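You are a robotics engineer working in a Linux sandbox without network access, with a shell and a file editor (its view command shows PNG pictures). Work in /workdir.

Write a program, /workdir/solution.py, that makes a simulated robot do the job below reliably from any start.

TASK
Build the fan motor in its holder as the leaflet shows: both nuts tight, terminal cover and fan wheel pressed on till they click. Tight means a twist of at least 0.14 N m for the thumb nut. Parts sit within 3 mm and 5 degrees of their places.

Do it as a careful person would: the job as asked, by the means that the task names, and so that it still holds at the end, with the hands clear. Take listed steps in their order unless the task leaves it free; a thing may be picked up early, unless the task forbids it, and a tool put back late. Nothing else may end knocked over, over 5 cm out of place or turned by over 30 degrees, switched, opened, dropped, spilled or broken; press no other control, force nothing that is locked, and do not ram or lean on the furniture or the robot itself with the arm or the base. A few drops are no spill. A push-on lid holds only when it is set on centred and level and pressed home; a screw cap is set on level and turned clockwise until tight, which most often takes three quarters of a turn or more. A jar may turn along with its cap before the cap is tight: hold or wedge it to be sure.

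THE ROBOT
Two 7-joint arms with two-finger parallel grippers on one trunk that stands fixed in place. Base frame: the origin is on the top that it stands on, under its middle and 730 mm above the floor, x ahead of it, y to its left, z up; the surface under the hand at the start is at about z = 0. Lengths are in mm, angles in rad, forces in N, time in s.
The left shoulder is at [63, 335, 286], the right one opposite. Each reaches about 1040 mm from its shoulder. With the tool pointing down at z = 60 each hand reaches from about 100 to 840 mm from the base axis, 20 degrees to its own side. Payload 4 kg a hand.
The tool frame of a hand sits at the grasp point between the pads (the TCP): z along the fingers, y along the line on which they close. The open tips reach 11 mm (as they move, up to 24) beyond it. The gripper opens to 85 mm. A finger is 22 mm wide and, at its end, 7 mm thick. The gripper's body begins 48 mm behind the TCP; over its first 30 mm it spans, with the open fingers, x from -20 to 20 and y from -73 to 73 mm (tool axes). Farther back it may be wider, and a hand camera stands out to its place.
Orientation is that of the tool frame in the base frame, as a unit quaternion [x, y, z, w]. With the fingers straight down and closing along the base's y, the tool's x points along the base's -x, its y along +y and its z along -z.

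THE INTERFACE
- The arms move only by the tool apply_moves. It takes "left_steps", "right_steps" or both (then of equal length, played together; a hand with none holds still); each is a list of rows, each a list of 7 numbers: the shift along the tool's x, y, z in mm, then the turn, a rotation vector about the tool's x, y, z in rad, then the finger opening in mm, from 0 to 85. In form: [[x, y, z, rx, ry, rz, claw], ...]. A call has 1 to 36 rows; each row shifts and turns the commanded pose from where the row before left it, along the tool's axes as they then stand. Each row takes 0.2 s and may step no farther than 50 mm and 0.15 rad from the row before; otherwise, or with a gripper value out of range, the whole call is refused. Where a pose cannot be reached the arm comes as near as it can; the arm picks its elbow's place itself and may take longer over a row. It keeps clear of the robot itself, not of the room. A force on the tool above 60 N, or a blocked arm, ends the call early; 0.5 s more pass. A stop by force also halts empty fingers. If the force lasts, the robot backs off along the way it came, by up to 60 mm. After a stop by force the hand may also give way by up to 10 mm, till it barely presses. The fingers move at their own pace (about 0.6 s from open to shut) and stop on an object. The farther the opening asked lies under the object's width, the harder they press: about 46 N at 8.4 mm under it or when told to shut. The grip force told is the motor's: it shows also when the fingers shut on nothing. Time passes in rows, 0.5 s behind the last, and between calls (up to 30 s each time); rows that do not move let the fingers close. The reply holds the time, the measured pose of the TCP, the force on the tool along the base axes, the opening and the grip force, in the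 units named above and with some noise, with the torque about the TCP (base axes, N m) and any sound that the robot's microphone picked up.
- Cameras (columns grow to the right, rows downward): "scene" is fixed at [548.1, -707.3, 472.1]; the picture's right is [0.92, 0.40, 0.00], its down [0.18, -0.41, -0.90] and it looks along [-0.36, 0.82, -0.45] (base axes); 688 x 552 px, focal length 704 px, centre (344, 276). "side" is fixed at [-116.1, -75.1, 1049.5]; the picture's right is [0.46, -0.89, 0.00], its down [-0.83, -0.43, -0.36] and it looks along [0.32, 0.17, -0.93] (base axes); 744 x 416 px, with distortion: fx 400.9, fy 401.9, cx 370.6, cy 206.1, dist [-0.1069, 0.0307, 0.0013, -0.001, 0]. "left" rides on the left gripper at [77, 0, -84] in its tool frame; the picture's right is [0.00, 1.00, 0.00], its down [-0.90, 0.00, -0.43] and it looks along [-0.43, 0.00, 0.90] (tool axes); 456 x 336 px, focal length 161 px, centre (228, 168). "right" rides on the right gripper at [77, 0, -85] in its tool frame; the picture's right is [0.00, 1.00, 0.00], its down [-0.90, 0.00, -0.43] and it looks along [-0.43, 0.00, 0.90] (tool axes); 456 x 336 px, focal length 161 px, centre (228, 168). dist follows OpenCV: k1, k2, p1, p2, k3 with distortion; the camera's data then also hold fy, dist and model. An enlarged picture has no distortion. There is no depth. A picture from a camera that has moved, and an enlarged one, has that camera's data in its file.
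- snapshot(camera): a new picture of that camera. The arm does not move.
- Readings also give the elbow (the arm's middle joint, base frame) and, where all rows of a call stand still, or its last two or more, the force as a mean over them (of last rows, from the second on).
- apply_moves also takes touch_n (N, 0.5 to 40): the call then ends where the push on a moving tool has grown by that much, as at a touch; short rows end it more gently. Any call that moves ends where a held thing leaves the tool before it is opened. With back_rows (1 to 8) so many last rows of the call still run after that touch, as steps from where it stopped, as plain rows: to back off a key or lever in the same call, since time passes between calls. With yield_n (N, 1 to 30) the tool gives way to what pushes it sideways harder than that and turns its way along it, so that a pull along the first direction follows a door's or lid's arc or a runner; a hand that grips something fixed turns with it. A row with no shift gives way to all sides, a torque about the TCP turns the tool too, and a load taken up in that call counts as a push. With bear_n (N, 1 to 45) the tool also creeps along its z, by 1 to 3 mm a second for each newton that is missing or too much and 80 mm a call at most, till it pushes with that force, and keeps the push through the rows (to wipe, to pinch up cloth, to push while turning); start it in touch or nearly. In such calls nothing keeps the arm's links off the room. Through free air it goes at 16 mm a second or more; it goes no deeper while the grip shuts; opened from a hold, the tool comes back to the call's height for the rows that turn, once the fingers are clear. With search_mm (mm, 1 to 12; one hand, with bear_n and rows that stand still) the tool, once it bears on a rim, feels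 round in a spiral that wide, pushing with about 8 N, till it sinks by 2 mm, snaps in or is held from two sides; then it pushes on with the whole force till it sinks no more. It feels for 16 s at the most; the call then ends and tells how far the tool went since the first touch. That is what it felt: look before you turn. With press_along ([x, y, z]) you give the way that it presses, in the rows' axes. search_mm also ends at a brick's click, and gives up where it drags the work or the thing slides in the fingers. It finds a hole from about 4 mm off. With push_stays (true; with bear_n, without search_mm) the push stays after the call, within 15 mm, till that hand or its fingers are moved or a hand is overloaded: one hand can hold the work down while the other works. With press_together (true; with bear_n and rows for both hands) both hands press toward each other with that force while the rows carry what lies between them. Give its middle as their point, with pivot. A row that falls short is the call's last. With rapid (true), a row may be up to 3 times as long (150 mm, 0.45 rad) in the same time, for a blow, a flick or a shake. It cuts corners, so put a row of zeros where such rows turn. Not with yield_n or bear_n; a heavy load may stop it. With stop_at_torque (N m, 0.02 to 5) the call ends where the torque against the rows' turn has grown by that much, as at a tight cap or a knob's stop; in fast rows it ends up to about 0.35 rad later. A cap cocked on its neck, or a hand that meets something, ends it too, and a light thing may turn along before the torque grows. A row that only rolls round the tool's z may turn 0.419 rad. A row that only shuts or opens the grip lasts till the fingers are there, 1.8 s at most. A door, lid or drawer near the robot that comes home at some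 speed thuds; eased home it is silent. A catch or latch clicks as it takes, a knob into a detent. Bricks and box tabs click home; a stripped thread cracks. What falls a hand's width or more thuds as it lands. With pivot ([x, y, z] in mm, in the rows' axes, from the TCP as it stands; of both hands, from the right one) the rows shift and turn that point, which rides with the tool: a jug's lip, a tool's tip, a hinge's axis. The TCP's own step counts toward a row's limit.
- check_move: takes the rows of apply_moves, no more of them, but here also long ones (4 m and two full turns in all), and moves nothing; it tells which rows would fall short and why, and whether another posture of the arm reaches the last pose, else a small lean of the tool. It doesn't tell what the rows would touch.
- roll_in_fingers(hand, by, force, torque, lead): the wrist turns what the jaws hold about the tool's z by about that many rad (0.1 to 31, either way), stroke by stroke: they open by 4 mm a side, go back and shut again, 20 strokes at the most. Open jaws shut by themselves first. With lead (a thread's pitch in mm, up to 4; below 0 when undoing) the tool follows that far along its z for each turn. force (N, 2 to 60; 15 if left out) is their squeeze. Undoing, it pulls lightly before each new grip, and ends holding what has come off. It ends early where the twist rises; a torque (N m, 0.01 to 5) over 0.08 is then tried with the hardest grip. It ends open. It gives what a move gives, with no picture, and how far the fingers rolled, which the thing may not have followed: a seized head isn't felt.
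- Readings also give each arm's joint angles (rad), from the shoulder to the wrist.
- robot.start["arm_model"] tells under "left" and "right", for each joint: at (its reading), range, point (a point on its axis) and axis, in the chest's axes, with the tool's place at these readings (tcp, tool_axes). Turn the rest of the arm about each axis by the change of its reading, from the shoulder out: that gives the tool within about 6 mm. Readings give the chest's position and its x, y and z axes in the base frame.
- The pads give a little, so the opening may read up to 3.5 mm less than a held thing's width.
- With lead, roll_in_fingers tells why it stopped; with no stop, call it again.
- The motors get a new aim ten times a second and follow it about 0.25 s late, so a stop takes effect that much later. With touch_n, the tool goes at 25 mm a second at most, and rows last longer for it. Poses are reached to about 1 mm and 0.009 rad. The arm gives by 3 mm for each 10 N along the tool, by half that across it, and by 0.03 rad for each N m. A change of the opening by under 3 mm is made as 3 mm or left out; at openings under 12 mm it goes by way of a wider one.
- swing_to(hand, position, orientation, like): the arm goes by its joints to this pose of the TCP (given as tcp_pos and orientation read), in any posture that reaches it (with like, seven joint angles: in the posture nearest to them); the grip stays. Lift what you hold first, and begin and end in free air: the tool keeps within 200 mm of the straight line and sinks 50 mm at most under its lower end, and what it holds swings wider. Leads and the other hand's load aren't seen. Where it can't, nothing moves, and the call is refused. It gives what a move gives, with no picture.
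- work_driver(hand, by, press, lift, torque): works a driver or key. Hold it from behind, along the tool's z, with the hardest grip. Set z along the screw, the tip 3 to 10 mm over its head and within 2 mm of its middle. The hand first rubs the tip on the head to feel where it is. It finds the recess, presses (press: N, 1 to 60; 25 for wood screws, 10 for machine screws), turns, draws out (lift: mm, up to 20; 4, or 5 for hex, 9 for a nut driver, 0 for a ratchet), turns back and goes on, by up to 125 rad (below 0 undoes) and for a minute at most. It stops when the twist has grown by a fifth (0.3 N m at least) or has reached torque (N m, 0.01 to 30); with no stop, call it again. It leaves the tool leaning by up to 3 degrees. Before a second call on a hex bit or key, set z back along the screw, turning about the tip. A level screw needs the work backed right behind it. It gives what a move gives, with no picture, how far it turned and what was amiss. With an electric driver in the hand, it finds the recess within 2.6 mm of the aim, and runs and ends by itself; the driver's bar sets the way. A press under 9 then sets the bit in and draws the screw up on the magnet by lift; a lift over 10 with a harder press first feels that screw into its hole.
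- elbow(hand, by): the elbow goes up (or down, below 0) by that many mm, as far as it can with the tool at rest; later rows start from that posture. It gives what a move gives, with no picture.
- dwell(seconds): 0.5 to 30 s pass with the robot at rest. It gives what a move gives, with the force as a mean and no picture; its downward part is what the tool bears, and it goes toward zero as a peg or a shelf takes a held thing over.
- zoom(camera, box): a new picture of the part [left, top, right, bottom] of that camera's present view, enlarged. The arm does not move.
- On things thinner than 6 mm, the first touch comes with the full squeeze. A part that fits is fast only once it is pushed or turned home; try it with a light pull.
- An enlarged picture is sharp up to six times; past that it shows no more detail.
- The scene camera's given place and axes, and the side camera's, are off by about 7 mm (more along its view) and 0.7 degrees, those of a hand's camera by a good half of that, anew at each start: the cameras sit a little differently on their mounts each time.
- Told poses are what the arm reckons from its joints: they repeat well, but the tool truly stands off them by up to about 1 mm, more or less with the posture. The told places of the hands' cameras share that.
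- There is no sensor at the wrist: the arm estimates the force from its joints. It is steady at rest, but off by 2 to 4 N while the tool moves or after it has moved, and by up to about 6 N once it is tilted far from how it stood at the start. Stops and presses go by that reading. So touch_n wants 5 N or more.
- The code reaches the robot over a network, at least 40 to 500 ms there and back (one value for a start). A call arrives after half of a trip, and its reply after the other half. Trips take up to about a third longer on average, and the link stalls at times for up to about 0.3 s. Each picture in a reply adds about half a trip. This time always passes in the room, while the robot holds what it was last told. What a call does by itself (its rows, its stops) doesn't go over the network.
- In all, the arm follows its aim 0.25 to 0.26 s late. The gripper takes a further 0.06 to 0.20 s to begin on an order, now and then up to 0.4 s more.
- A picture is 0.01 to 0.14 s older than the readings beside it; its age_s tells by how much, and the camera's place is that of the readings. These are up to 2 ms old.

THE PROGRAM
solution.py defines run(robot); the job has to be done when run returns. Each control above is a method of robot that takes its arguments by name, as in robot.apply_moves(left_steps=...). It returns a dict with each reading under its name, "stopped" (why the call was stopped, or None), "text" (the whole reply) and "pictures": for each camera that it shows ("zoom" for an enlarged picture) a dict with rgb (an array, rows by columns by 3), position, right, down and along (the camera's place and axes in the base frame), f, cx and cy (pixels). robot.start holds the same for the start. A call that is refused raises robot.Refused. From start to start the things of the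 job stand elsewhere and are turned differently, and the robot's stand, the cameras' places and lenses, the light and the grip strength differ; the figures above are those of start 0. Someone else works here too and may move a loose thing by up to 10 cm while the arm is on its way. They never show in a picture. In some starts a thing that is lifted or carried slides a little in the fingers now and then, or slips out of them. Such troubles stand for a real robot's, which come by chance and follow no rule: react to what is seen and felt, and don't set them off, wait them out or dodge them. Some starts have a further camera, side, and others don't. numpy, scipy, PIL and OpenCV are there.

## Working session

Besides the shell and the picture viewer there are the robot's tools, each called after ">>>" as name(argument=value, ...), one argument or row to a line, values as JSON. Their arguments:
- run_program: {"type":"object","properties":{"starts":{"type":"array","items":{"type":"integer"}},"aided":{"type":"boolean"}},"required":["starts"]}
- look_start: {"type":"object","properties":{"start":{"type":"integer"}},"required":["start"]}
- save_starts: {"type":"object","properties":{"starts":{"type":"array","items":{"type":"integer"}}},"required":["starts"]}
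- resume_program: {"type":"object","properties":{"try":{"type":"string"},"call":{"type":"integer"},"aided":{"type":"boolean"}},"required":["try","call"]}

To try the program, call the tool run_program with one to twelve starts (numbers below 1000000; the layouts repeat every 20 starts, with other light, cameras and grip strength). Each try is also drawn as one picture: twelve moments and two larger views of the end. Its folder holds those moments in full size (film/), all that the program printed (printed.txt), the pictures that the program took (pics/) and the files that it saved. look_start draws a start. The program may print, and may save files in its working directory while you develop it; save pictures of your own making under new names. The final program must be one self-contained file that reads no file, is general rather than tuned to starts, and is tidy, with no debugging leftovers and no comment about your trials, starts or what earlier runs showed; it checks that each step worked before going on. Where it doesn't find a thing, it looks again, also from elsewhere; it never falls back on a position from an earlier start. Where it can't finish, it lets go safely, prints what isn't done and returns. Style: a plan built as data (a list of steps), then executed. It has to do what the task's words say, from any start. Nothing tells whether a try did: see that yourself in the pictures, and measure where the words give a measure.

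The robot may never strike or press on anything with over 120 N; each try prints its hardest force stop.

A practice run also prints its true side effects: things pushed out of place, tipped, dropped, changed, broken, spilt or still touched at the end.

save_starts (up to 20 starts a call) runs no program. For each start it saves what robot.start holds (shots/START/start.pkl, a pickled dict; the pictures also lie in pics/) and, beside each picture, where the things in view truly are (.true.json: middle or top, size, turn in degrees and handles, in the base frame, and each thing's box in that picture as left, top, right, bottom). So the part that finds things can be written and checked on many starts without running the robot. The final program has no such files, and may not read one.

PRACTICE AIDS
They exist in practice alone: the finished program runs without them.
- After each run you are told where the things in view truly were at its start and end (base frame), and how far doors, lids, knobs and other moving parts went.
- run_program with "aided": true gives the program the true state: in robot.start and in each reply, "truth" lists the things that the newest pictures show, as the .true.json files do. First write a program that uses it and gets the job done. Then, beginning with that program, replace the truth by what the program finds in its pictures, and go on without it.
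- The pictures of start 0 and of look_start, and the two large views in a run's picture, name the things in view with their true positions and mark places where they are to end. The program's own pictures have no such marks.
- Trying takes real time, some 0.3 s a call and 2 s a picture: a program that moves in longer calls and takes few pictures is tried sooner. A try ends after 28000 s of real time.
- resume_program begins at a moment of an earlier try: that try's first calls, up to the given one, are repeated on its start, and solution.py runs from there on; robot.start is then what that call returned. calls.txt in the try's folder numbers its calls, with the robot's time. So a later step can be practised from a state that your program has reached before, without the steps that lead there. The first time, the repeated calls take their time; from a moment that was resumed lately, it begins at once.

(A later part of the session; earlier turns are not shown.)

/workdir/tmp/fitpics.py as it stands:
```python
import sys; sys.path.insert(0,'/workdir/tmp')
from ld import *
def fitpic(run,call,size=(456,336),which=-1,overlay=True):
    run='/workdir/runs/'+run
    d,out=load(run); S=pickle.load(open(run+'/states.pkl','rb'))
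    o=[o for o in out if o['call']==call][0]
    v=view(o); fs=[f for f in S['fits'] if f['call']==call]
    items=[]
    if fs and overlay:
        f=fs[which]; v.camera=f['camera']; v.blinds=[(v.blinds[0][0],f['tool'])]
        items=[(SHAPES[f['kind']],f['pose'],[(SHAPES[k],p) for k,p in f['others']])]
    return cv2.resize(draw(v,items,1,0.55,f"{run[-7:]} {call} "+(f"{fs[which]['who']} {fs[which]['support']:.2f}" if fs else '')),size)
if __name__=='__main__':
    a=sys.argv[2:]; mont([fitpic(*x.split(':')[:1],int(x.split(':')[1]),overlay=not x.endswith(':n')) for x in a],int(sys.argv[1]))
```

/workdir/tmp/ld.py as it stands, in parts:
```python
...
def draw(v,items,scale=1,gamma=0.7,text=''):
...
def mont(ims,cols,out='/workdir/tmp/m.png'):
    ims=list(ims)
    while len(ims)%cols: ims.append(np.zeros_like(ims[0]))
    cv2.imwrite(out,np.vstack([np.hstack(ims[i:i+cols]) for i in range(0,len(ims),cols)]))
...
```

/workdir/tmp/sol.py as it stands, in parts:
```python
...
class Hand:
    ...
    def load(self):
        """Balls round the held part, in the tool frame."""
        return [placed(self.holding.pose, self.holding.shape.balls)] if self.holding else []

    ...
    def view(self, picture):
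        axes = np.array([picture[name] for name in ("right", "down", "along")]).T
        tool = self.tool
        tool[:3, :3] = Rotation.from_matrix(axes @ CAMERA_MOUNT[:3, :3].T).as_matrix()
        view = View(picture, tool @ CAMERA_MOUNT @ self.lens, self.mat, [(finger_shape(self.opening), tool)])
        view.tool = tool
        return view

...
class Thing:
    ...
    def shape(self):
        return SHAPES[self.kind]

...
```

```bash
cd /workdir && grep -B3 "^!! the bridge" runs/018_start6/trace.txt | cut -c1-120; python - <<'E'
import sys; sys.path.insert(0,'/workdir/tmp')
from fitpics import *
ims=[]
def raw(run,calls,crop=1.0):
    d,out=load('/workdir/runs/'+run)
    for o in [o for o in out if calls[0]<o['call']<=calls[1]][:2]:
        im=draw(view(o),[],1,0.7); h,w=im.shape[:2]; a=int(h*(1-crop)/2); b=int(w*(1-crop)/2)
        ims.append(cv2.resize(im[a:h-a,b:w-b],(342,252)))
raw('018_start4',(118,129),.5); raw('018_start4',(145,155),.5); raw('018_start4',(170,180),.5); raw('018_start2',(108,119),.5); raw('018_start2',(136,147)); raw('018_start6',(81,91))
ims+= [fitpic('018_start6',95,(342,252)),fitpic('018_start6',171,(342,252))]
raw('018_start7',(50,65))
mont(ims,4)
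E
```

```text
  pick bridge left [ 416. -144.   11.] lean 40 50 w 76 (0.0, 0.0) cost 3.82 call 91 staging
   fit pick bridge pic 95 [0.01 0.2  0.  ] [ 0.   0.  -0.2] sup 0.8 186
     likeness 0.21
!! the bridge is not where it was seen
--
  pick bridge right [ 416. -144.   11.] lean 40 50 w 76 (0.0, 0.0) cost 2.5 call 166 staging
   fit pick bridge pic 171 [0.22 0.5  0.  ] [0. 0. 0.] sup 0.88 384
     likeness 0.45
!! the bridge is not where it was seen
```

View /workdir/tmp/m.png

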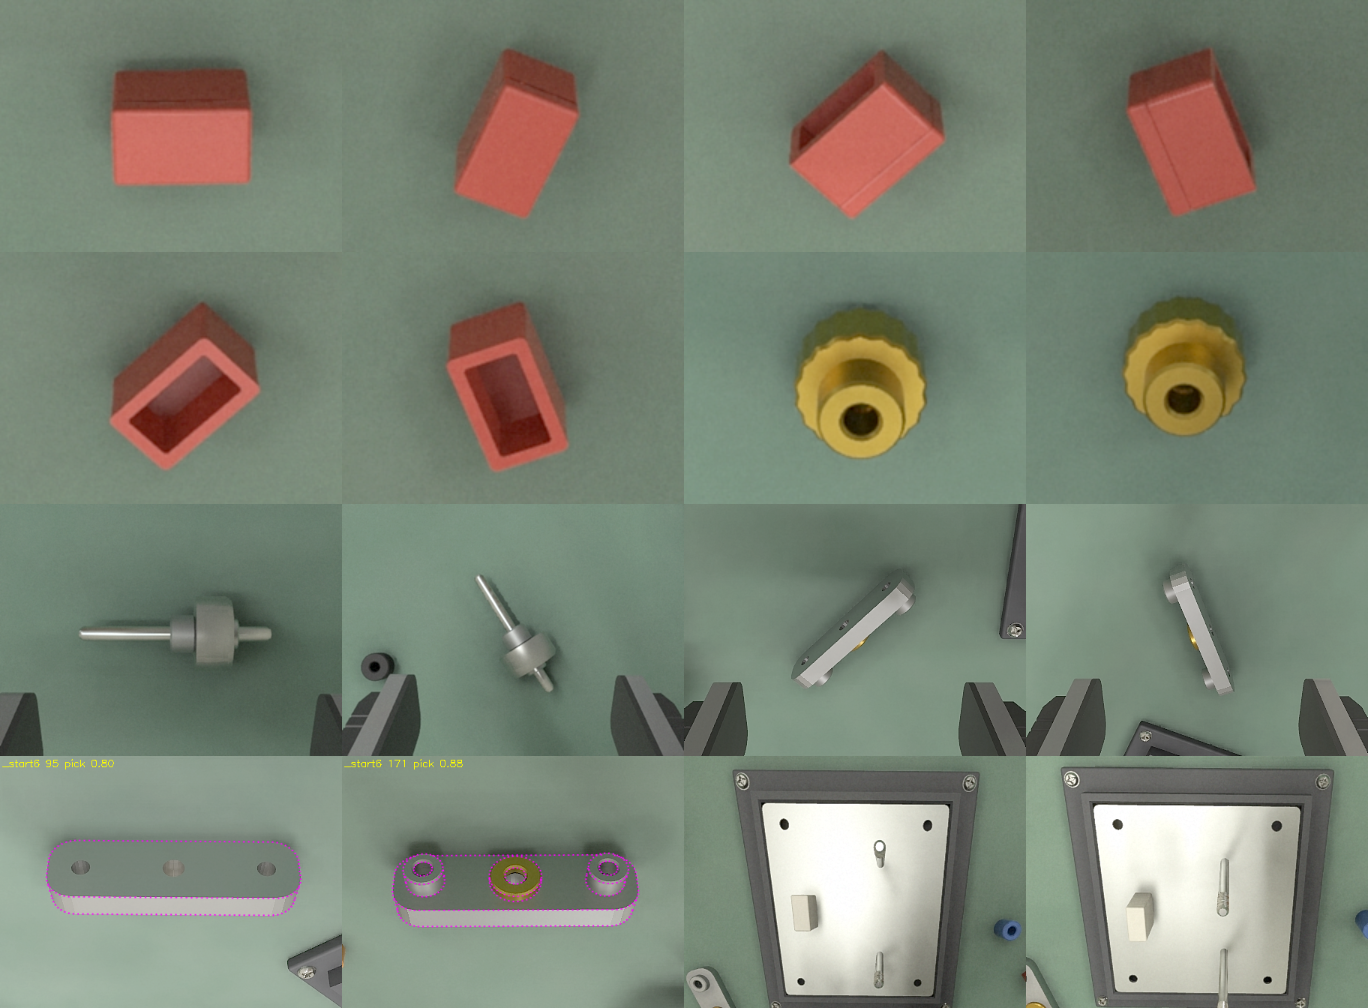

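```bash
cd /workdir && ls && wc -l src/*.py && cat src/a_geometry.py src/b_shapes.py
```

```text
build.py
pics
runs
shots
solution.py
src
start0
tmp
   73 src/a_geometry.py
  207 src/b_shapes.py
  202 src/c_vision.py
  127 src/d_arms.py
  135 src/e_hands.py
  158 src/f_bench.py
  246 src/g_find.py
  241 src/h_work.py
  282 src/i_build.py
 1671 total
"""Builds the fan motor in its holder, following the leaflet.

The parts are found with the hand cameras by fitting their shapes to the edges in the pictures.
PLAN lists the leaflet's steps; each is carried out and then checked. Lengths are in mm.
"""
import functools
import itertools
from collections import Counter
from dataclasses import dataclass, field, replace

import cv2
import numpy as np
from scipy import ndimage
from scipy.spatial.transform import Rotation


# ---------------------------------------------------------------- poses (4 x 4 matrices)

def shift(x=0.0, y=0.0, z=0.0):
    pose = np.eye(4)
    pose[:3, 3] = x, y, z
    return pose


def turn(x=0.0, y=0.0, z=0.0):
    """The turn by a rotation vector, in rad."""
    pose = np.eye(4)
    pose[:3, :3] = cv2.Rodrigues(np.array([x, y, z], float))[0]
    return pose


def twist(six):
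    return shift(*six[:3]) @ turn(*six[3:6])


def inverse(pose):
    back = np.eye(4)
    back[:3, :3] = pose[:3, :3].T
    back[:3, 3] = -pose[:3, :3].T @ pose[:3, 3]
    return back


def moved(pose, points):
    return np.asarray(points, float) @ pose[:3, :3].T + pose[:3, 3]


def rotation_vector(pose):
    return Rotation.from_matrix(pose[:3, :3]).as_rotvec()


def heading(pose):
    return np.arctan2(pose[1, 0], pose[0, 0])


def tilt(pose):
    return np.arccos(np.clip(pose[2, 2], -1, 1))


def distance(a, b):
    return float(np.linalg.norm(a[:3, 3] - b[:3, 3]))


def standing(x, y, yaw=0.0, z=0.0):
    return shift(x, y, z) @ turn(z=yaw)


def pointing_down(yaw, pitch=0.0, roll=0.0):
    """Tool orientation. At yaw 0 the camera is on the robot's side; pitch leans the wrist away from it."""
    return turn(z=yaw) @ turn(y=pitch) @ turn(x=roll) @ np.diag([-1.0, 1.0, -1.0, 1.0])


def unit(vectors):
    return vectors / np.maximum(np.linalg.norm(vectors, axis=-1, keepdims=True), 1e-9)
# ---------------------------------------------------------------- shapes of the parts

def outline(half, corner, spacing):
    """Points along a rounded rectangle about the origin, with their outward normals."""
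    points, normals = [], []
    core = np.array(half) - corner
    for k, signs in enumerate(((1, 1), (-1, 1), (-1, -1), (1, -1))):
        centre = core * signs
        count = int(np.ceil(corner * np.pi / 2 / spacing)) if corner > 0.9 else 0
        for angle in (k + (np.arange(count) + 0.5) / max(count, 1)) * np.pi / 2:
            normals.append((np.cos(angle), np.sin(angle)))
            points.append(centre + corner * np.array(normals[-1]))
        normal = np.array([-np.sin(k * np.pi / 2), np.cos(k * np.pi / 2)])
        length = 2 * core[k % 2]
        count = int(round(length / spacing))
        for along in (np.arange(count) + 0.5) * length / max(count, 1):
            normals.append(normal)
            points.append(centre + corner * normal + along * np.array([-normal[1], normal[0]]))
    return np.array(points), np.array(normals)


@dataclass
class Prism:
    """An upright prism over a rounded rectangle. `shows` names its edges that are looked for."""
    half: tuple
    z: tuple
    corner: float = 0.0
    at: tuple = (0.0, 0.0)
    holes: tuple = ()
    shows: str = "top bottom sides holes"

    def distance(self, points, holes=False):
        x = np.abs(points[..., 0] - self.at[0]) - self.half[0] + self.corner
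        y = np.abs(points[..., 1] - self.at[1]) - self.half[1] + self.corner
        flat = np.hypot(np.maximum(x, 0), np.maximum(y, 0)) + np.minimum(np.maximum(x, y), 0) - self.corner
        for hx, hy, radius in self.holes if holes else ():
            flat = np.maximum(flat, radius - np.hypot(points[..., 0] - hx, points[..., 1] - hy))
        z = np.maximum(self.z[0] - points[..., 2], points[..., 2] - self.z[1])
        return np.hypot(np.maximum(flat, 0), np.maximum(z, 0)) + np.minimum(np.maximum(flat, z), 0)

    def hides(self, points, eye):
        """Which of the points lie behind this prism as seen from the eye."""
        rays = eye - points
        rays[np.abs(rays) < 1e-9] = 1e-9
        low = (np.r_[np.subtract(self.at, self.half), self.z[0]] - points) / rays
        high = (np.r_[np.add(self.at, self.half), self.z[1]] - points) / rays
        enter = np.maximum(np.minimum(low, high).max(1), 0)
        leave = np.minimum(np.maximum(low, high).min(1), 1)
        hidden = enter < leave
        if hidden.any() and (self.corner or self.holes):
            along = np.linspace(enter[hidden], leave[hidden], 10).T[:, :, None]
            probes = points[hidden, None] + along * rays[hidden, None]
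            hidden[hidden] = (self.distance(probes, holes=True) < 1e-6).any(1)
        return hidden

    def rims(self, spacing):
        """Level edges, each as points, directions, and the way out of the material."""
        loops = []
        points, normals = outline(self.half, self.corner, spacing)
        for name, z, up in (("bottom", self.z[0], 0.3), ("top", self.z[1], 1.0)):
            if name in self.shows:
                loops.append((points + self.at, normals, z, up))
        for x, y, radius in self.holes if "holes" in self.shows else ():
            points, normals = outline((radius, radius), radius, min(spacing, radius / 2.5))
            loops.append((points + (x, y), -normals, self.z[1], 1.0))
        return [np.column_stack([p, np.full(len(p), z), -n[:, 1], n[:, 0], 0 * n[:, 0], n, np.full(len(p), up)])
                for p, n, z, up in loops]

    def flanks(self, eye, spacing):
        """Upright edges: sharp corners, and where a round corner turns away from the eye."""
        if "sides" not in self.shows:
            return []
        heights = np.arange(self.z[0] + spacing, self.z[1] - spacing / 2, 1.5 * spacing)
        lines = []
        for signs in itertools.product((1, -1), repeat=2):
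            centre = self.at + (np.array(self.half) - self.corner) * signs
            normals = [unit(np.array(signs, float))]
            if self.corner:
                towards = eye[:2] - centre
                span = np.linalg.norm(towards)
                opening = np.arccos(min(1.0, self.corner / span))
                angles = np.arctan2(towards[1], towards[0]) + np.array([opening, -opening])
                normals = [n for n in np.column_stack([np.cos(angles), np.sin(angles)])
                           if (n * signs >= 0).all() and span > 2 * self.corner + 15]
            lines += [[(*(centre + self.corner * n), z, 0, 0, 1, *n, 0) for z in heights] for n in normals]
        return [np.array(line) for line in lines if line]


def disc(radius, low, high, bore=0.0, at=(0.0, 0.0), shows="top bottom sides holes"):
    return Prism((radius, radius), (low, high), radius, at, ((*at, bore),) if bore else (), shows)


def bevelled(radius, low, high, bore=0.0, at=(0.0, 0.0), bevel=0.5, foot=True, mouth=0.6):
    """A ring or pin with bevelled top edges."""
    return [disc(radius, low + (bevel if foot else 0), high - bevel, bore, at),
            disc(radius - bevel, high - bevel, high, bore and bore + mouth, at, "top holes")]


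@dataclass
class Shape:
    """Prisms, further edges (`curves`), and further room that it takes up (`swept`)."""
    prisms: list
    spacing: float = 1.2
    curves: list = field(default_factory=list)
    swept: list = field(default_factory=list)

    def __post_init__(self):
        self.rims = self.curves + [rim for prism in self.prisms for rim in prism.rims(self.spacing)]
        self.height = max(prism.z[1] for prism in self.prisms)
        extent = np.vstack([np.add(prism.at, np.outer((1, -1), prism.half)) for prism in self.prisms]
                           + [curve[:, :2] for curve in self.curves])
        low, high = extent.min(0), extent.max(0)
        self.corners = np.array(list(itertools.product(*zip(low, high), (0.0, self.height))))
        self.middle = self.corners.mean(0)
        self.radius = np.linalg.norm(self.corners[0] - self.middle)
        hull = np.vstack([rim[::4, :3] for rim in self.rims] + [(*self.middle[:2], 0)])
        self.balls = np.column_stack([hull, np.ones(len(hull))])

    def edges(self, eye):
        """The edge points that the shape itself does not hide from the eye."""
        edges = np.vstack(self.rims + [line for prism in self.prisms for line in prism.flanks(eye, self.spacing)])
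        return edges[~self.hides(edges[:, :3] + 0.25 * edges[:, 6:], eye)]

    def distance(self, points):
        return np.min([prism.distance(points, holes=True) for prism in self.prisms + self.swept], 0)

    def hides(self, points, eye, swept=False):
        return np.any([prism.hides(points, eye) for prism in self.prisms + self.swept * swept], 0)


def fan_blades():
    """The rims of the five pitched blades: straight flanks and an oval tip."""
    angles = np.linspace(-1.95, 1.95, 31)
    tip = np.column_stack([44 + 18 * np.cos(angles), 21.7 * np.sin(angles)])
    flank = np.linspace((13, -6.9), tip[0], 10, endpoint=False)
    rim = np.column_stack([np.vstack([flank, tip, flank[::-1] * (1, -1)]), np.zeros(51)])
    along = unit(np.gradient(rim, axis=0))
    blades = [shift(z=28.4) @ turn(z=k * 2 * np.pi / 5) @ turn(x=0.29) for k in range(5)]
    return [np.column_stack([moved(blade, rim), along @ blade[:3, :3].T, 0 * rim + (0, 0, 1)]) for blade in blades]


PLATE = 14.0
STUD = 28.0
STUD_TOP = 91.7
STUD_HOLES = ((-STUD, 0, 2.75), (STUD, 0, 2.75))
TERMINAL = 46.0

SHAPES = {
    "bracket": Shape(
        [Prism((58, 55), (6, PLATE), 3, (0, 15), tuple((x, y, 2.6) for x in (-48, 48) for y in (-28, 58)), "top holes"),
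         Prism((9.9, 6), (PLATE, 39.6), 0, (0, TERMINAL))]
        + [prism for x in (-STUD, STUD) for prism in (disc(2.5, PLATE, 90.5, at=(x, 0), shows="sides"),
                                                      disc(1.5, 90.5, STUD_TOP, at=(x, 0), shows="top"))], 2.5,
        swept=[Prism((75, 72), (0, 13.5), 0, (0, 15))]),
    "bush": Shape([disc(8, 0.4, 11.6, 2.8)]),
    "spacer": Shape(bevelled(6.15, 0, 19, 2.8), 1.0),
    "collar": Shape(bevelled(7.5, 0, 8, 3.3)),
    "nut": Shape([disc(7, 0.3, 8), disc(10.6, 8.5, 19.7, 3.0)]),
    "cover": Shape([Prism((10.25, 6.25), (0, 13.8))]),
    "bridge": Shape([Prism((38, 11), (0.2, 8), 8), disc(8, 8.3, 10.6, 3.2)]
                    + [disc(6, 8.3, 13.7, 2.75, (x, 0)) for x in (-STUD, STUD)], 1.5),
    "strap": Shape([Prism((38, 11), (0.2, 8), 8, holes=STUD_HOLES), disc(8, 8.3, 10.6, 3.2)], 1.5),
    "stator": Shape(
        [Prism((36, 25), (0, 14), 6, holes=STUD_HOLES + ((0, 0, 15.6),)),
         Prism((16, 14), (0, 22), 4, (0, TERMINAL), shows=""), Prism((8, 4), (22, 29.2), 0, (0, TERMINAL))]
        + [prism for sign in (-1, 1) for prism in (Prism((5.2, 15.4), (0, 13.7), 0, (sign * 24.6, 40.4)),
                                                   Prism((1, 16), (0, 25), 0, (sign * 18, 47), shows="top"))], 2.0),
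    "rotor": Shape([disc(3, 0, 18, shows="sides"), disc(15, 18.5, 30.7), disc(7.4, 31, 39.8),
                    disc(3, 40, 75, shows="bottom sides"), disc(2, 75, 76, shows="top")]),
    "fan": Shape([disc(11, 0, 28, shows=""), disc(11, 28.4, 47)], 2.0, fan_blades(),
                 [disc(radius, low, high, at=moved(turn(z=k * 2 * np.pi / 5), (out, 0, 0))[:2]) for k in range(5)
                  for radius, low, high, out in ((12, 24, 32.4, 21), (21, 21, 35, 42))]),
}
GRIPPED_SHAPES = dict(SHAPES, bush=Shape([disc(7.2, 0.4, 11.6, 2.5)]))


def tipped(degrees, height, over, spin=0.0):
    """The pose of a part tipped about y, with the point of its axis at `over` that high over the origin."""
    return shift(z=height) @ turn(y=np.radians(degrees)) @ turn(z=spin) @ shift(z=-over)


UPRIGHT = np.eye(4)
# The ways in which a part may lie after a fall, each with its width along y (None if it is held as when upright).
FALLS = {
    "bush": [(tipped(90, 8, 7), 16)],
    "spacer": [(tipped(90, 6.15, 11), 12.3)],
    "collar": [(tipped(90, 7.5, 4), 15)],
    "nut": [(tipped(90, 10.6, 14), 21.5), (tipped(66, 11.9, 14), 21.5), (tipped(180, 6, 14), 21.5)],
    "cover": [(tipped(90, 6.25, 8, np.pi / 2), 20.6), (tipped(90, 10.25, 8), 12.6), (tipped(180, 7, 7, np.pi / 2), 20.6)],
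    "bridge": [(tipped(90, 11, 4, np.pi / 2), 76), (tipped(180, 10, 4, np.pi / 2), 76)],
    "strap": [(tipped(90, 11, 4, np.pi / 2), 76), (tipped(180, 7, 4, np.pi / 2), 76)],
    "stator": [],
    "rotor": [(tipped(90, 15, 25), 30), (tipped(105, 16, 25), 30)],
    "fan": [(tipped(30, 5.5, 0, -0.6), None)],
}


def rests(kind):
    return [UPRIGHT] + [pose for pose, _ in FALLS[kind]]


def finger_shape(opening):
    """What the fingers hide, in the tool frame."""
    face, tip = opening / 2, tip_reach(opening)
    return Shape([Prism(half, z, at=(0, sign * y), shows="") for sign in (1, -1) for half, z, y in (
        ((12, 5), (tip - 12, tip + 1), face + 5.1), ((12.5, 8), (tip - 38, tip - 12), face + 8.1),
        ((21, 20), (-75, tip - 38), max(face - 25, 8) + 21))])
```

```bash
cd /workdir && cat src/c_vision.py src/d_arms.py src/e_hands.py
```

```text
# ---------------------------------------------------------------- fitting shapes to pictures

MAT, PLAIN, BLUE, GOLD, ORANGE, RED, GLARE, UNSEEN = range(8)
TABLE = ((-100, 760), (-700, 820))


def mat_tone(picture):
    """The log colour of the green mat, which serves as the camera's white balance."""
    red, green, blue = picture["rgb"].astype(float).transpose(2, 0, 1)
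    return np.log(np.median(picture["rgb"][(green > 1.08 * red) & (green > 1.03 * blue)], 0) + 16)


class View:
    """A picture, the pose of its camera, its colours and its edges. `blinds` are shapes that block the sight."""

    def __init__(self, picture, camera, mat, blinds=()):
        self.rgb = picture["rgb"]
        self.focal = picture["f"]
        self.centre = np.array([picture["cx"], picture["cy"]]) - 0.5
        self.size = np.array(self.rgb.shape[1::-1])
        self.camera = camera
        self.mat = mat
        self.blinds = list(blinds)
        self._slopes = {}

    def crop(self, points, margin=12):
        pixels = self.project(points)
        low = np.clip(pixels.min(0) - margin, 0, self.size - 8).astype(int)
        high = np.clip(pixels.max(0) + margin, low + 8, self.size).astype(int)
        cx, cy = self.centre + 0.5 - low
        picture = dict(rgb=self.rgb[low[1]:high[1], low[0]:high[0]], f=self.focal, cx=cx, cy=cy)
        return View(picture, self.camera, self.mat, self.blinds)

    def tone(self, blur):
        """The log colour, with the mat's as zero."""
        return cv2.GaussianBlur(np.log(self.rgb + np.float32(16)) - self.mat.astype(np.float32), (0, 0), blur)

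    def colours(self):
        red, green, blue = cv2.split(self.tone(0.7))
        vividness, hue = cv2.cartToPolar(red - green - 0.2, blue - green - 0.11, angleInDegrees=True)
        colours = np.full(hue.shape, PLAIN, np.uint8)
        for colour, low, high in ((RED, 0, 30), (BLUE, 90, 165), (GOLD, 240, 298), (ORANGE, 298, 333), (RED, 333, 361)):
            colours[(vividness > 0.22) & (hue >= low) & (hue < high)] = colour
        colours[(np.hypot(red - green, blue - green) < 0.11) & (green > -0.8)] = MAT
        colours[(colours <= PLAIN) & (self.rgb[..., :2].min(-1) > 235)] = GLARE
        return colours

    def on_table(self, layer, cell, height=0.0, outside=UNSEEN):
        """A layer of the picture, laid out on a level grid over the table: rows along x, columns along y."""
        grid = np.array([[0, cell, TABLE[0][0]], [cell, 0, TABLE[1][0]], [0, 0, height], [0, 0, 1]])
        lens = np.array([[self.focal, 0, self.centre[0]], [0, self.focal, self.centre[1]], [0, 0, 1]])
        size = [len(np.arange(*span, cell)) for span in TABLE[::-1]]
        return cv2.warpPerspective(layer, lens @ inverse(self.camera)[:3] @ grid, size, borderValue=outside,
                                   flags=cv2.INTER_NEAREST | cv2.WARP_INVERSE_MAP)

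    def silhouette(self, shape, pose, others=(), swept=False):
        """Colours on a grid round the shape, where the shape shows in it, and where other things do."""
        corners = self.project(moved(pose, shape.middle + 1.25 * (shape.corners - shape.middle)))
        low, high = np.maximum(corners.min(0) - 6, 0), np.minimum(corners.max(0) + 6, self.size - 1)
        stride = int(max(high - low) / 60) + 1
        pixels = np.mgrid[int(low[0]):int(max(high[0], low[0] + 1)):stride,
                          int(low[1]):int(max(high[1], low[1] + 1)):stride].T.clip(0, self.size - 1)
        rays = np.dstack([(pixels - self.centre) / self.focal, np.ones(pixels.shape[:2])]).reshape(-1, 3)
        middle = moved(inverse(self.camera) @ pose, shape.middle)[2]
        to_shape = inverse(pose) @ self.camera
        inside = shape.hides(moved(to_shape, rays * (middle + 2 * shape.radius)), to_shape[:3, 3], swept)
        blocked = ~self.unhidden(moved(self.camera, rays * middle), others)
        return self.colours[pixels[..., 1], pixels[..., 0]], *(mask.reshape(pixels.shape[:2]) for mask in (inside, blocked))

    def pixels(self, local):
        """Where points given in the camera's frame show."""
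        return local[..., :2] / np.maximum(local[..., 2:], 1.0) * self.focal + self.centre

    def project(self, points):
        return self.pixels(moved(inverse(self.camera), points))

    def covers(self, pixels, margin=3):
        return np.all((pixels > margin) & (pixels < self.size - 1 - margin), -1)

    def scale(self, point):
        """Pixels per mm at that point."""
        return self.focal / max(moved(inverse(self.camera), point)[2], 1.0)

    def slopes(self, blur):
        if blur not in self._slopes:
            soft = self.tone(blur)
            self._slopes[blur] = [cv2.Sobel(soft, cv2.CV_32F, 1 - k, k) * (0.31 * np.hypot(blur, 0.8)) for k in (0, 1)]
        return self._slopes[blur]

    def contrast(self, pixels, normals, blur):
        """The step in log colour across the normals, for pixels of shape (rows, columns, 2)."""
        pixels = pixels.astype(np.float32)
        dx, dy = (cv2.remap(slope, pixels, None, cv2.INTER_LINEAR) for slope in self.slopes(blur))
        return np.sqrt(((dx * normals[..., :1] + dy * normals[..., 1:]) ** 2).mean(-1))

    def unhidden(self, points, others=()):
        free = self.covers(self.project(points))
        for shape, pose in [*self.blinds, *others]:
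            back = inverse(pose)
            free[free] = ~shape.hides(moved(back, points[free]), moved(back, self.camera[:3, 3]), swept=True)
        return free

    def edges(self, shape, pose, others=()):
        """The shape's edge points that can be seen, with their directions, in the shape's frame."""
        edges = shape.edges(moved(inverse(pose), self.camera[:3, 3]))
        return edges[self.unhidden(moved(pose, edges[:, :3] + 0.25 * edges[:, 6:]), others), :6]

    def trace(self, edges, to_camera):
        """Pixels of edge points, and the normals of the edges there."""
        pixels = self.pixels(moved(to_camera, edges[:, :3]))
        along = unit(self.pixels(moved(to_camera, edges[:, :3] + 0.2 * edges[:, 3:6])) - pixels)
        return pixels, along[:, ::-1] * (-1, 1)

    def nearest_edges(self, pixels, normals, reach):
        """For each pixel, how far along its normal the likeliest edge lies, and that edge's contrast."""
        steps = np.linspace(-1.6, 1.6, 33) * reach
        blur = 0.7 if reach < 5 else 1.2
        profile = self.contrast(pixels[:, None] + steps[:, None] * normals[:, None], normals[:, None], blur)
        before, here, after = profile[:, :-2], profile[:, 1:-1], profile[:, 2:]
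        merit = (here >= before) * (here > after) * np.sqrt(here) * np.exp(-0.5 * (steps[1:-1] / (0.7 * reach)) ** 2)
        best = (np.arange(len(pixels)), merit.argmax(1))
        bend = np.minimum(before[best] - 2 * here[best] + after[best], -1e-9)
        fine = np.clip(0.5 * (before[best] - after[best]) / bend, -0.5, 0.5) * (steps[1] - steps[0])
        return steps[1:-1][best[1]] + fine, here[best] * (merit[best] > 0)


@dataclass
class Fit:
    values: np.ndarray
    support: float
    count: int
    spread: np.ndarray
    pose: np.ndarray = None


def fit_edges(sights, sigmas, reaches):
    """Adjusts unknowns, each zero give or take its sigma, till the edges of shapes lie on those of pictures.

    A sight is (view, shape, others, to_camera), where to_camera(unknowns) gives the shape's pose in the
    camera's frame and `others` are (shape, pose) pairs that may hide it.
    """
    sigmas = np.asarray(sigmas, float)
    values = np.zeros(len(sigmas))
    free = np.flatnonzero(sigmas > 0)
    support, spread, edges = np.zeros(0), sigmas.copy(), []
    for round_, reach in enumerate(reaches):
        if round_ % 3 == 0:
            edges = [view.edges(shape, view.camera @ to_camera(values), others)
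                     for view, shape, others, to_camera in sights]
        slopes, offsets, contrasts = [], [], []
        for (view, _, _, to_camera), points in zip(sights, edges):
            if len(points) == 0:
                continue
            pixels, normals = view.trace(points, to_camera(values))
            nudged = [view.pixels(moved(to_camera(values + 1e-3 * sigmas * (np.arange(len(values)) == k)),
                                        points[:, :3])) for k in free]
            slopes.append(np.stack([((other - pixels) * normals).sum(1) * 1e3 for other in nudged], 1))
            offset, contrast = view.nearest_edges(pixels, normals, reach)
            offsets.append(offset)
            contrasts.append(contrast)
        if not slopes:
            break
        slope, offset, contrast = np.vstack(slopes), np.concatenate(offsets), np.concatenate(contrasts)
        clear = np.clip((contrast - 0.025) / 0.08, 0, 1)
        step = np.zeros(len(free))
        for _ in range(4):
            weight = clear / (1 + ((offset - slope @ step) / (0.4 * reach)) ** 2) ** 2 / 1.5 ** 2
            normal = slope.T @ (slope * weight[:, None]) + np.eye(len(free))
            step = np.linalg.solve(normal, slope.T @ (weight * offset) - values[free] / sigmas[free])
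        values[free] += step * sigmas[free]
        spread[free] = np.sqrt(np.diag(np.linalg.inv(normal))) * sigmas[free]
        support = clear * (np.abs(offset - slope @ step) < 1.3)
    return Fit(values, float(support.mean()) if len(support) else 0.0, len(support), spread)


def refit(views, shape, pose, sigmas, others=(), reaches=(8, 5, 3, 2, 1.5, 1.5), axes=np.eye(4)):
    """Fits a shape's shift along the axes and its turn about them, through its own middle."""
    pivot = axes.copy()
    pivot[:3, 3] = moved(pose, shape.middle)
    local = inverse(pivot) @ pose

    def sight(view):
        return view, shape, others, lambda values: inverse(view.camera) @ pivot @ twist(values) @ local

    fit = fit_edges([sight(view) for view in views], sigmas, reaches)
    fit.pose = pivot @ twist(fit.values) @ local
    return fit


def search_edges(view, edges, poses, blur):
    """Of the poses, the one that lays the edge points best on edges of the picture."""
    if len(edges) == 0:
        return poses[0]
    edges, merits = edges[::len(edges) // 150 + 1], []
    both = np.vstack([edges[:, :3], edges[:, :3] + 0.2 * edges[:, 3:6]])
    for first in range(0, len(poses), 300):
        to_camera = inverse(view.camera) @ np.array(poses[first:first + 300])
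        pixels, ahead = np.split(view.pixels(both @ to_camera[:, :3, :3].swapaxes(1, 2) + to_camera[:, None, :3, 3]), 2, 1)
        contrast = view.contrast(pixels, unit(ahead - pixels)[..., ::-1] * (-1, 1), blur)
        merits.append((contrast / (contrast + 0.15)).sum(1))
    return poses[np.concatenate(merits).argmax()]
# ---------------------------------------------------------------- the robot's own shape and reach

CAMERA_MOUNT = np.array([[0.0, -0.9027, -0.4303, 77.0],
                         [1.0, 0.0, 0.0, 0.0],
                         [0.0, -0.4303, 0.9027, -84.4],
                         [0.0, 0.0, 0.0, 1.0]])
CAMERA_MOUNT[:3, :3] = Rotation.from_matrix(CAMERA_MOUNT[:3, :3]).as_matrix()
WRIST_BEHIND_TCP = 309.0


def tip_reach(opening):
    """How far the finger tips stand beyond the TCP: the fingers swing on links."""
    return np.sqrt(57.5 ** 2 - (opening / 2 - 5.7) ** 2) - 33.2


def finger_balls(opening):
    """Balls (x, y, z, radius) that fill the two fingers, in the tool frame."""
    face, tip = opening / 2, tip_reach(opening)
    side = [(x, face + 3.5, tip - 3.5, 3.5) for x in (-7.5, -2.5, 2.5, 7.5)]
    side += [(x, face + 5, tip - 11, 5) for x in (-6, 0, 6)]
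    side += [(x, face + 7, tip - z, 7) for x in (-4, 4) for z in (21, 32)]
    side += [(0, face + 16, tip - 47, 16), (0, face + 28, tip - 55, 15), (0, 42 + opening / 8, -65, 23), (0, 17, -72, 20)]
    return np.array([(x, sign * y, z, r) for x, y, z, r in side for sign in (1, -1)])


HAND_BALLS = np.array([(0, 0, -85, 25), (0, 0, -112, 42), (0, 0, -150, 42), (0, 0, -190, 42), (0, 0, -230, 42),
                       (0, 0, -270, 45), (0, 0, -309, 50), (82, 0, -94, 22), (55, 0, -110, 15),
                       (-52, 0, -100, 28), (60, 25, -180, 28), (60, -25, -180, 28)], float)


def rod(start, end, radius, spacing=25.0):
    start, end = np.asarray(start, float), np.asarray(end, float)
    centres = np.linspace(start, end, int(np.linalg.norm(end - start) / spacing) + 2)
    return np.column_stack([centres, np.full(len(centres), radius)])


def placed(pose, balls):
    return np.column_stack([moved(pose, balls[:, :3]), balls[:, 3]])


def gap(balls, others):
    """The least distance between two sets of balls; the first set may have leading batch axes."""
    flat = balls.reshape(-1, 4)
    squares = (flat[:, :3] ** 2).sum(1)[:, None] + (others[:, :3] ** 2).sum(1) - 2 * flat[:, :3] @ others[:, :3].T
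    gaps = (np.sqrt(np.maximum(squares, 0)) - others[:, 3]).min(1) - flat[:, 3]
    return gaps.reshape(balls.shape[:-1]).min(-1)


MAST_BALLS = np.vstack([rod((0, 0, 5), (0, 0, 60), 48), rod((-13, 0, 108), (-150, 0, 730), 23),
                        [(-170, 0, 800, 130)]] + [rod((-110, y, 99), (58, y, 99), 13, 12) for y in (-17, 0, 17)])


class Arm:
    """Kinematics of one arm, from the model that the robot gives at the start."""

    def __init__(self, side, start):
        model = start["arm_model"][side]
        chest, axes = np.array(start["chest position"]), np.array(start["chest axes"])
        self.zero = np.array(model["at"])
        self.limits = np.array(model["range"])
        self.points = chest + np.array(model["point"]) @ axes
        self.axes = unit(np.array(model["axis"]) @ axes)
        self.tool = shift(*(chest + np.array(model["tcp"]) @ axes))
        self.tool[:3, :3] = Rotation.from_matrix((np.array(model["tool_axes"]) @ axes).T).as_matrix()
        self.shoulder = np.array([*self.points[0, :2], self.points[1, 2]])
        self.column = rod((*self.shoulder[:2], 0), self.shoulder, 50)

    def chain(self, joints):
        """The tool pose, and a point on each joint's axis with that axis."""
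        pose, points, axes = np.eye(4), [], []
        for point, axis, angle in zip(self.points, self.axes, np.asarray(joints) - self.zero):
            points.append(pose[:3, :3] @ point + pose[:3, 3])
            axes.append(pose[:3, :3] @ axis)
            link = turn(*(axis * angle))
            link[:3, 3] = point - link[:3, :3] @ point
            pose = pose @ link
        return pose @ self.tool, np.array(points), np.array(axes)

    def links(self, joints):
        """The tool pose and balls that fill the upper arm and the forearm."""
        tool, points, _ = self.chain(joints)
        return tool, rod(points[1], points[3], 50, 35), rod(points[3], points[5], 47, 35)

    @functools.lru_cache(8)
    def balls(self, joints):
        tool, upper, fore = self.links(joints)
        return np.vstack([self.column, upper, fore, placed(tool, HAND_BALLS), placed(tool, finger_balls(85)[-8:])])

    def across(self, wrist):
        """The level direction at right angles to the arm's plane."""
        return unit(np.cross((0, 0, 1), wrist - self.shoulder))

    def elbow_out(self, joints):
        tool, points, _ = self.chain(joints)
        return (points[3] - self.shoulder) @ self.across(moved(tool, (0, 0, -WRIST_BEHIND_TCP)))

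    def in_reach(self, wrists):
        span = np.linalg.norm(wrists - self.shoulder, axis=-1)
        return (span > 268) & (span < 712)

    def solve(self, tool, elbow_out=0.0, near=None):
        """Joint angles for a tool pose, the elbow up and that far beside the arm's plane. None if out of reach."""
        wrist = moved(tool, (0, 0, -WRIST_BEHIND_TCP))
        if not self.in_reach(wrist):
            return None
        ahead, across = wrist - self.shoulder, self.across(wrist)
        if near is None:
            joints = np.array([np.arctan2(ahead[1], ahead[0]) * np.sign(self.axes[0, 2]), 0.5, 0, 1.7, 0, 0.94, 0])
            reached, _, axes = self.chain(joints)
            joints[6] = np.arctan2(np.cross(reached[:3, 0], tool[:3, 0]) @ axes[6], reached[:3, 0] @ tool[:3, 0])
        else:
            joints = np.array(near, float)
        for _ in range(40):
            reached, points, axes = self.chain(joints)
            error = np.r_[tool[:3, 3] - reached[:3, 3], 300 * rotation_vector(tool @ inverse(reached)),
                          elbow_out - (points[3] - self.shoulder) @ across]
            if np.abs(error).max() < 0.5:
                break
            elbow = np.r_[np.cross(axes[:3], points[3] - points[:3]) @ across, np.zeros(4)]
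            slope = np.vstack([np.cross(axes, reached[:3, 3] - points).T, 300 * axes.T, elbow])
            step = np.linalg.solve(slope.T @ slope + 100 * np.eye(7), slope.T @ error)
            joints += step * min(1.0, 0.4 / np.abs(step).max())
        if near is None:
            joints[6] = (joints[6] + np.pi) % (2 * np.pi) - np.pi
        margin = np.array([0.3, 0.3, 0.3, 0.04, 0.3, 0.1, 0.12])
        within = np.all((joints > self.limits[:, 0] + margin) & (joints < self.limits[:, 1] - margin))
        return joints if within and joints[5] > 0.2 and np.abs(error[:6]).max() < 2 else None
# ---------------------------------------------------------------- moving a hand and taking pictures

class Trouble(Exception):
    """A step did not go as planned."""


class Hand:
    """One arm with its gripper and camera. `readings` is shared by both hands and holds the last reply."""

    def __init__(self, robot, side, readings):
        self.robot, self.side, self.readings = robot, side, readings
        self.sign = 1 if side == "left" else -1
        self.arm = Arm(side, robot.start)
        self.aim = self.tool
        self.claw = 85.0
        self.lens = np.eye(4)
        self.holding = None
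        self.sounds = ""
        self.park = shift(400, 370 * self.sign, 470) @ pointing_down(-0.7 * self.sign)
        self.park_joints = self.arm.solve(self.park)
        picture = robot.start["pictures"][side]
        self.mat = mat_tone(picture)
        self.wide = View(picture, np.eye(4), self.mat)

    @property
    def tool(self):
        pose = shift(*self.readings[self.side + "_tcp_pos"])
        pose[:3, :3] = Rotation.from_quat(self.readings[self.side + "_orientation"]).as_matrix()
        return pose

    @property
    def joints(self):
        return np.array(self.readings[self.side + "_joint angles"])

    @property
    def opening(self):
        return self.readings[self.side + "_gripper_width"]

    @property
    def force(self):
        return np.array(self.readings[self.side + "_wrist_force"])

    @property
    def grips(self):
        return self.opening > 2 and self.readings[self.side + "_grip_force"] > 2.5

    @property
    def load(self):
        """Balls round the held part, in the tool frame."""
        return [placed(self.holding.pose, self.holding.shape.balls)] if self.holding else []

    def call(self, control, **arguments):
        try:
            reply = getattr(self.robot, control)(**arguments)
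        except self.robot.Refused as refusal:
            raise Trouble(f"{control} was refused: {refusal}") from None
        self.readings.update(reply)
        self.sounds += str(reply.get("heard") or "")
        return reply

    def rows(self, start, goals, step):
        """Rows that lead in straight lines through the goals."""
        rows = []
        for goal in goals:
            spin = rotation_vector(inverse(start) @ goal)
            most_turn = 0.4 if np.hypot(*spin[:2]) < 1e-6 and distance(start, goal) < 1e-6 else 0.14
            count = int(np.ceil(max(1, distance(start, goal) / step, np.linalg.norm(spin) / most_turn)))
            stride = (goal[:3, 3] - start[:3, 3]) / count
            for k in range(count):
                axes = (start @ turn(*(spin * k / count)))[:3, :3]
                rows.append([*map(float, stride @ axes), *map(float, spin / count), float(self.claw)])
            start = goal
        return rows

    def go(self, *goals, claw=None, step=40.0, rest=0, **options):
        """Moves through the tool poses and rests for some rows. Returns the reply."""
        self.claw = self.claw if claw is None else float(np.clip(claw, 0, 85))
        rows = self.rows(self.aim, goals, step) + [[0.0] * 6 + [self.claw]] * rest
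        for first in range(0, len(rows), 36):
            reply = self.call("apply_moves", **{self.side + "_steps": rows[first:first + 36]}, **options)
            if reply["stopped"]:
                break
        self.aim = self.tool if reply["stopped"] or "bear_n" in options else (goals or [self.aim])[-1]
        return reply

    def glide(self, *goals, **options):
        """Moves through free air; any stop is trouble."""
        stopped = self.go(*goals, **options)["stopped"]
        if stopped or distance(self.tool, self.aim) > 5:
            self.aim = self.tool
            raise Trouble(stopped or f"the {self.side} arm fell short")

    def rise(self, height):
        """Goes straight up till the TCP is at least that high. After a push, the first stretch only unloads the arm."""
        for _ in range(3):
            if self.aim[2, 3] < height - 1:
                stopped = self.go(shift(z=height - self.aim[2, 3]) @ self.aim, step=15, rest=1)["stopped"]
                if stopped:
                    raise Trouble(stopped)
                if distance(self.tool, self.aim) > 1.5:
                    self.aim = self.tool

    def swing(self, goal, joints):
        reply = self.call("swing_to", hand=self.side, position=goal[:3, 3].tolist(), like=joints.tolist(),
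                          orientation=Rotation.from_matrix(goal[:3, :3]).as_quat().tolist())
        self.aim = self.tool if reply["stopped"] else goal
        if reply["stopped"]:
            raise Trouble(reply["stopped"])

    def zoom(self, corner, size):
        box = [float(edge) for edge in (*corner, *(corner + size))]
        return self.call("zoom", camera=self.side, box=box)["pictures"]["zoom"]

    def view(self, picture):
        axes = np.array([picture[name] for name in ("right", "down", "along")]).T
        tool = self.tool
        tool[:3, :3] = Rotation.from_matrix(axes @ CAMERA_MOUNT[:3, :3].T).as_matrix()
        view = View(picture, tool @ CAMERA_MOUNT @ self.lens, self.mat, [(finger_shape(self.opening), tool)])
        view.tool = tool
        return view

    def overview(self):
        """Six enlarged pictures, joined to one of all that shows as far down as the fingers."""
        size = self.wide.size / 3
        tiles = [[self.zoom(size * (column, row), size) for column in range(3)] for row in range(2)]
        return self.view(dict(tiles[0][0], rgb=np.vstack([np.hstack([tile["rgb"] for tile in row]) for row in tiles])))

    def look(self, points, margin=5.0):
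        """An enlarged picture that shows the points, with a margin in mm."""
        local = moved(inverse(self.tool @ CAMERA_MOUNT @ self.lens), points)
        pixels = self.wide.pixels(local)
        low, high = pixels.min(0), pixels.max(0)
        size = high - low + 2 * margin * self.wide.focal / max(local[:, 2].min(), 50)
        size = self.wide.size * np.clip((size / self.wide.size).max(), 1 / 6, 0.99)
        return self.view(self.zoom(np.clip((low + high - size) / 2, 0, self.wide.size - size), size))
```

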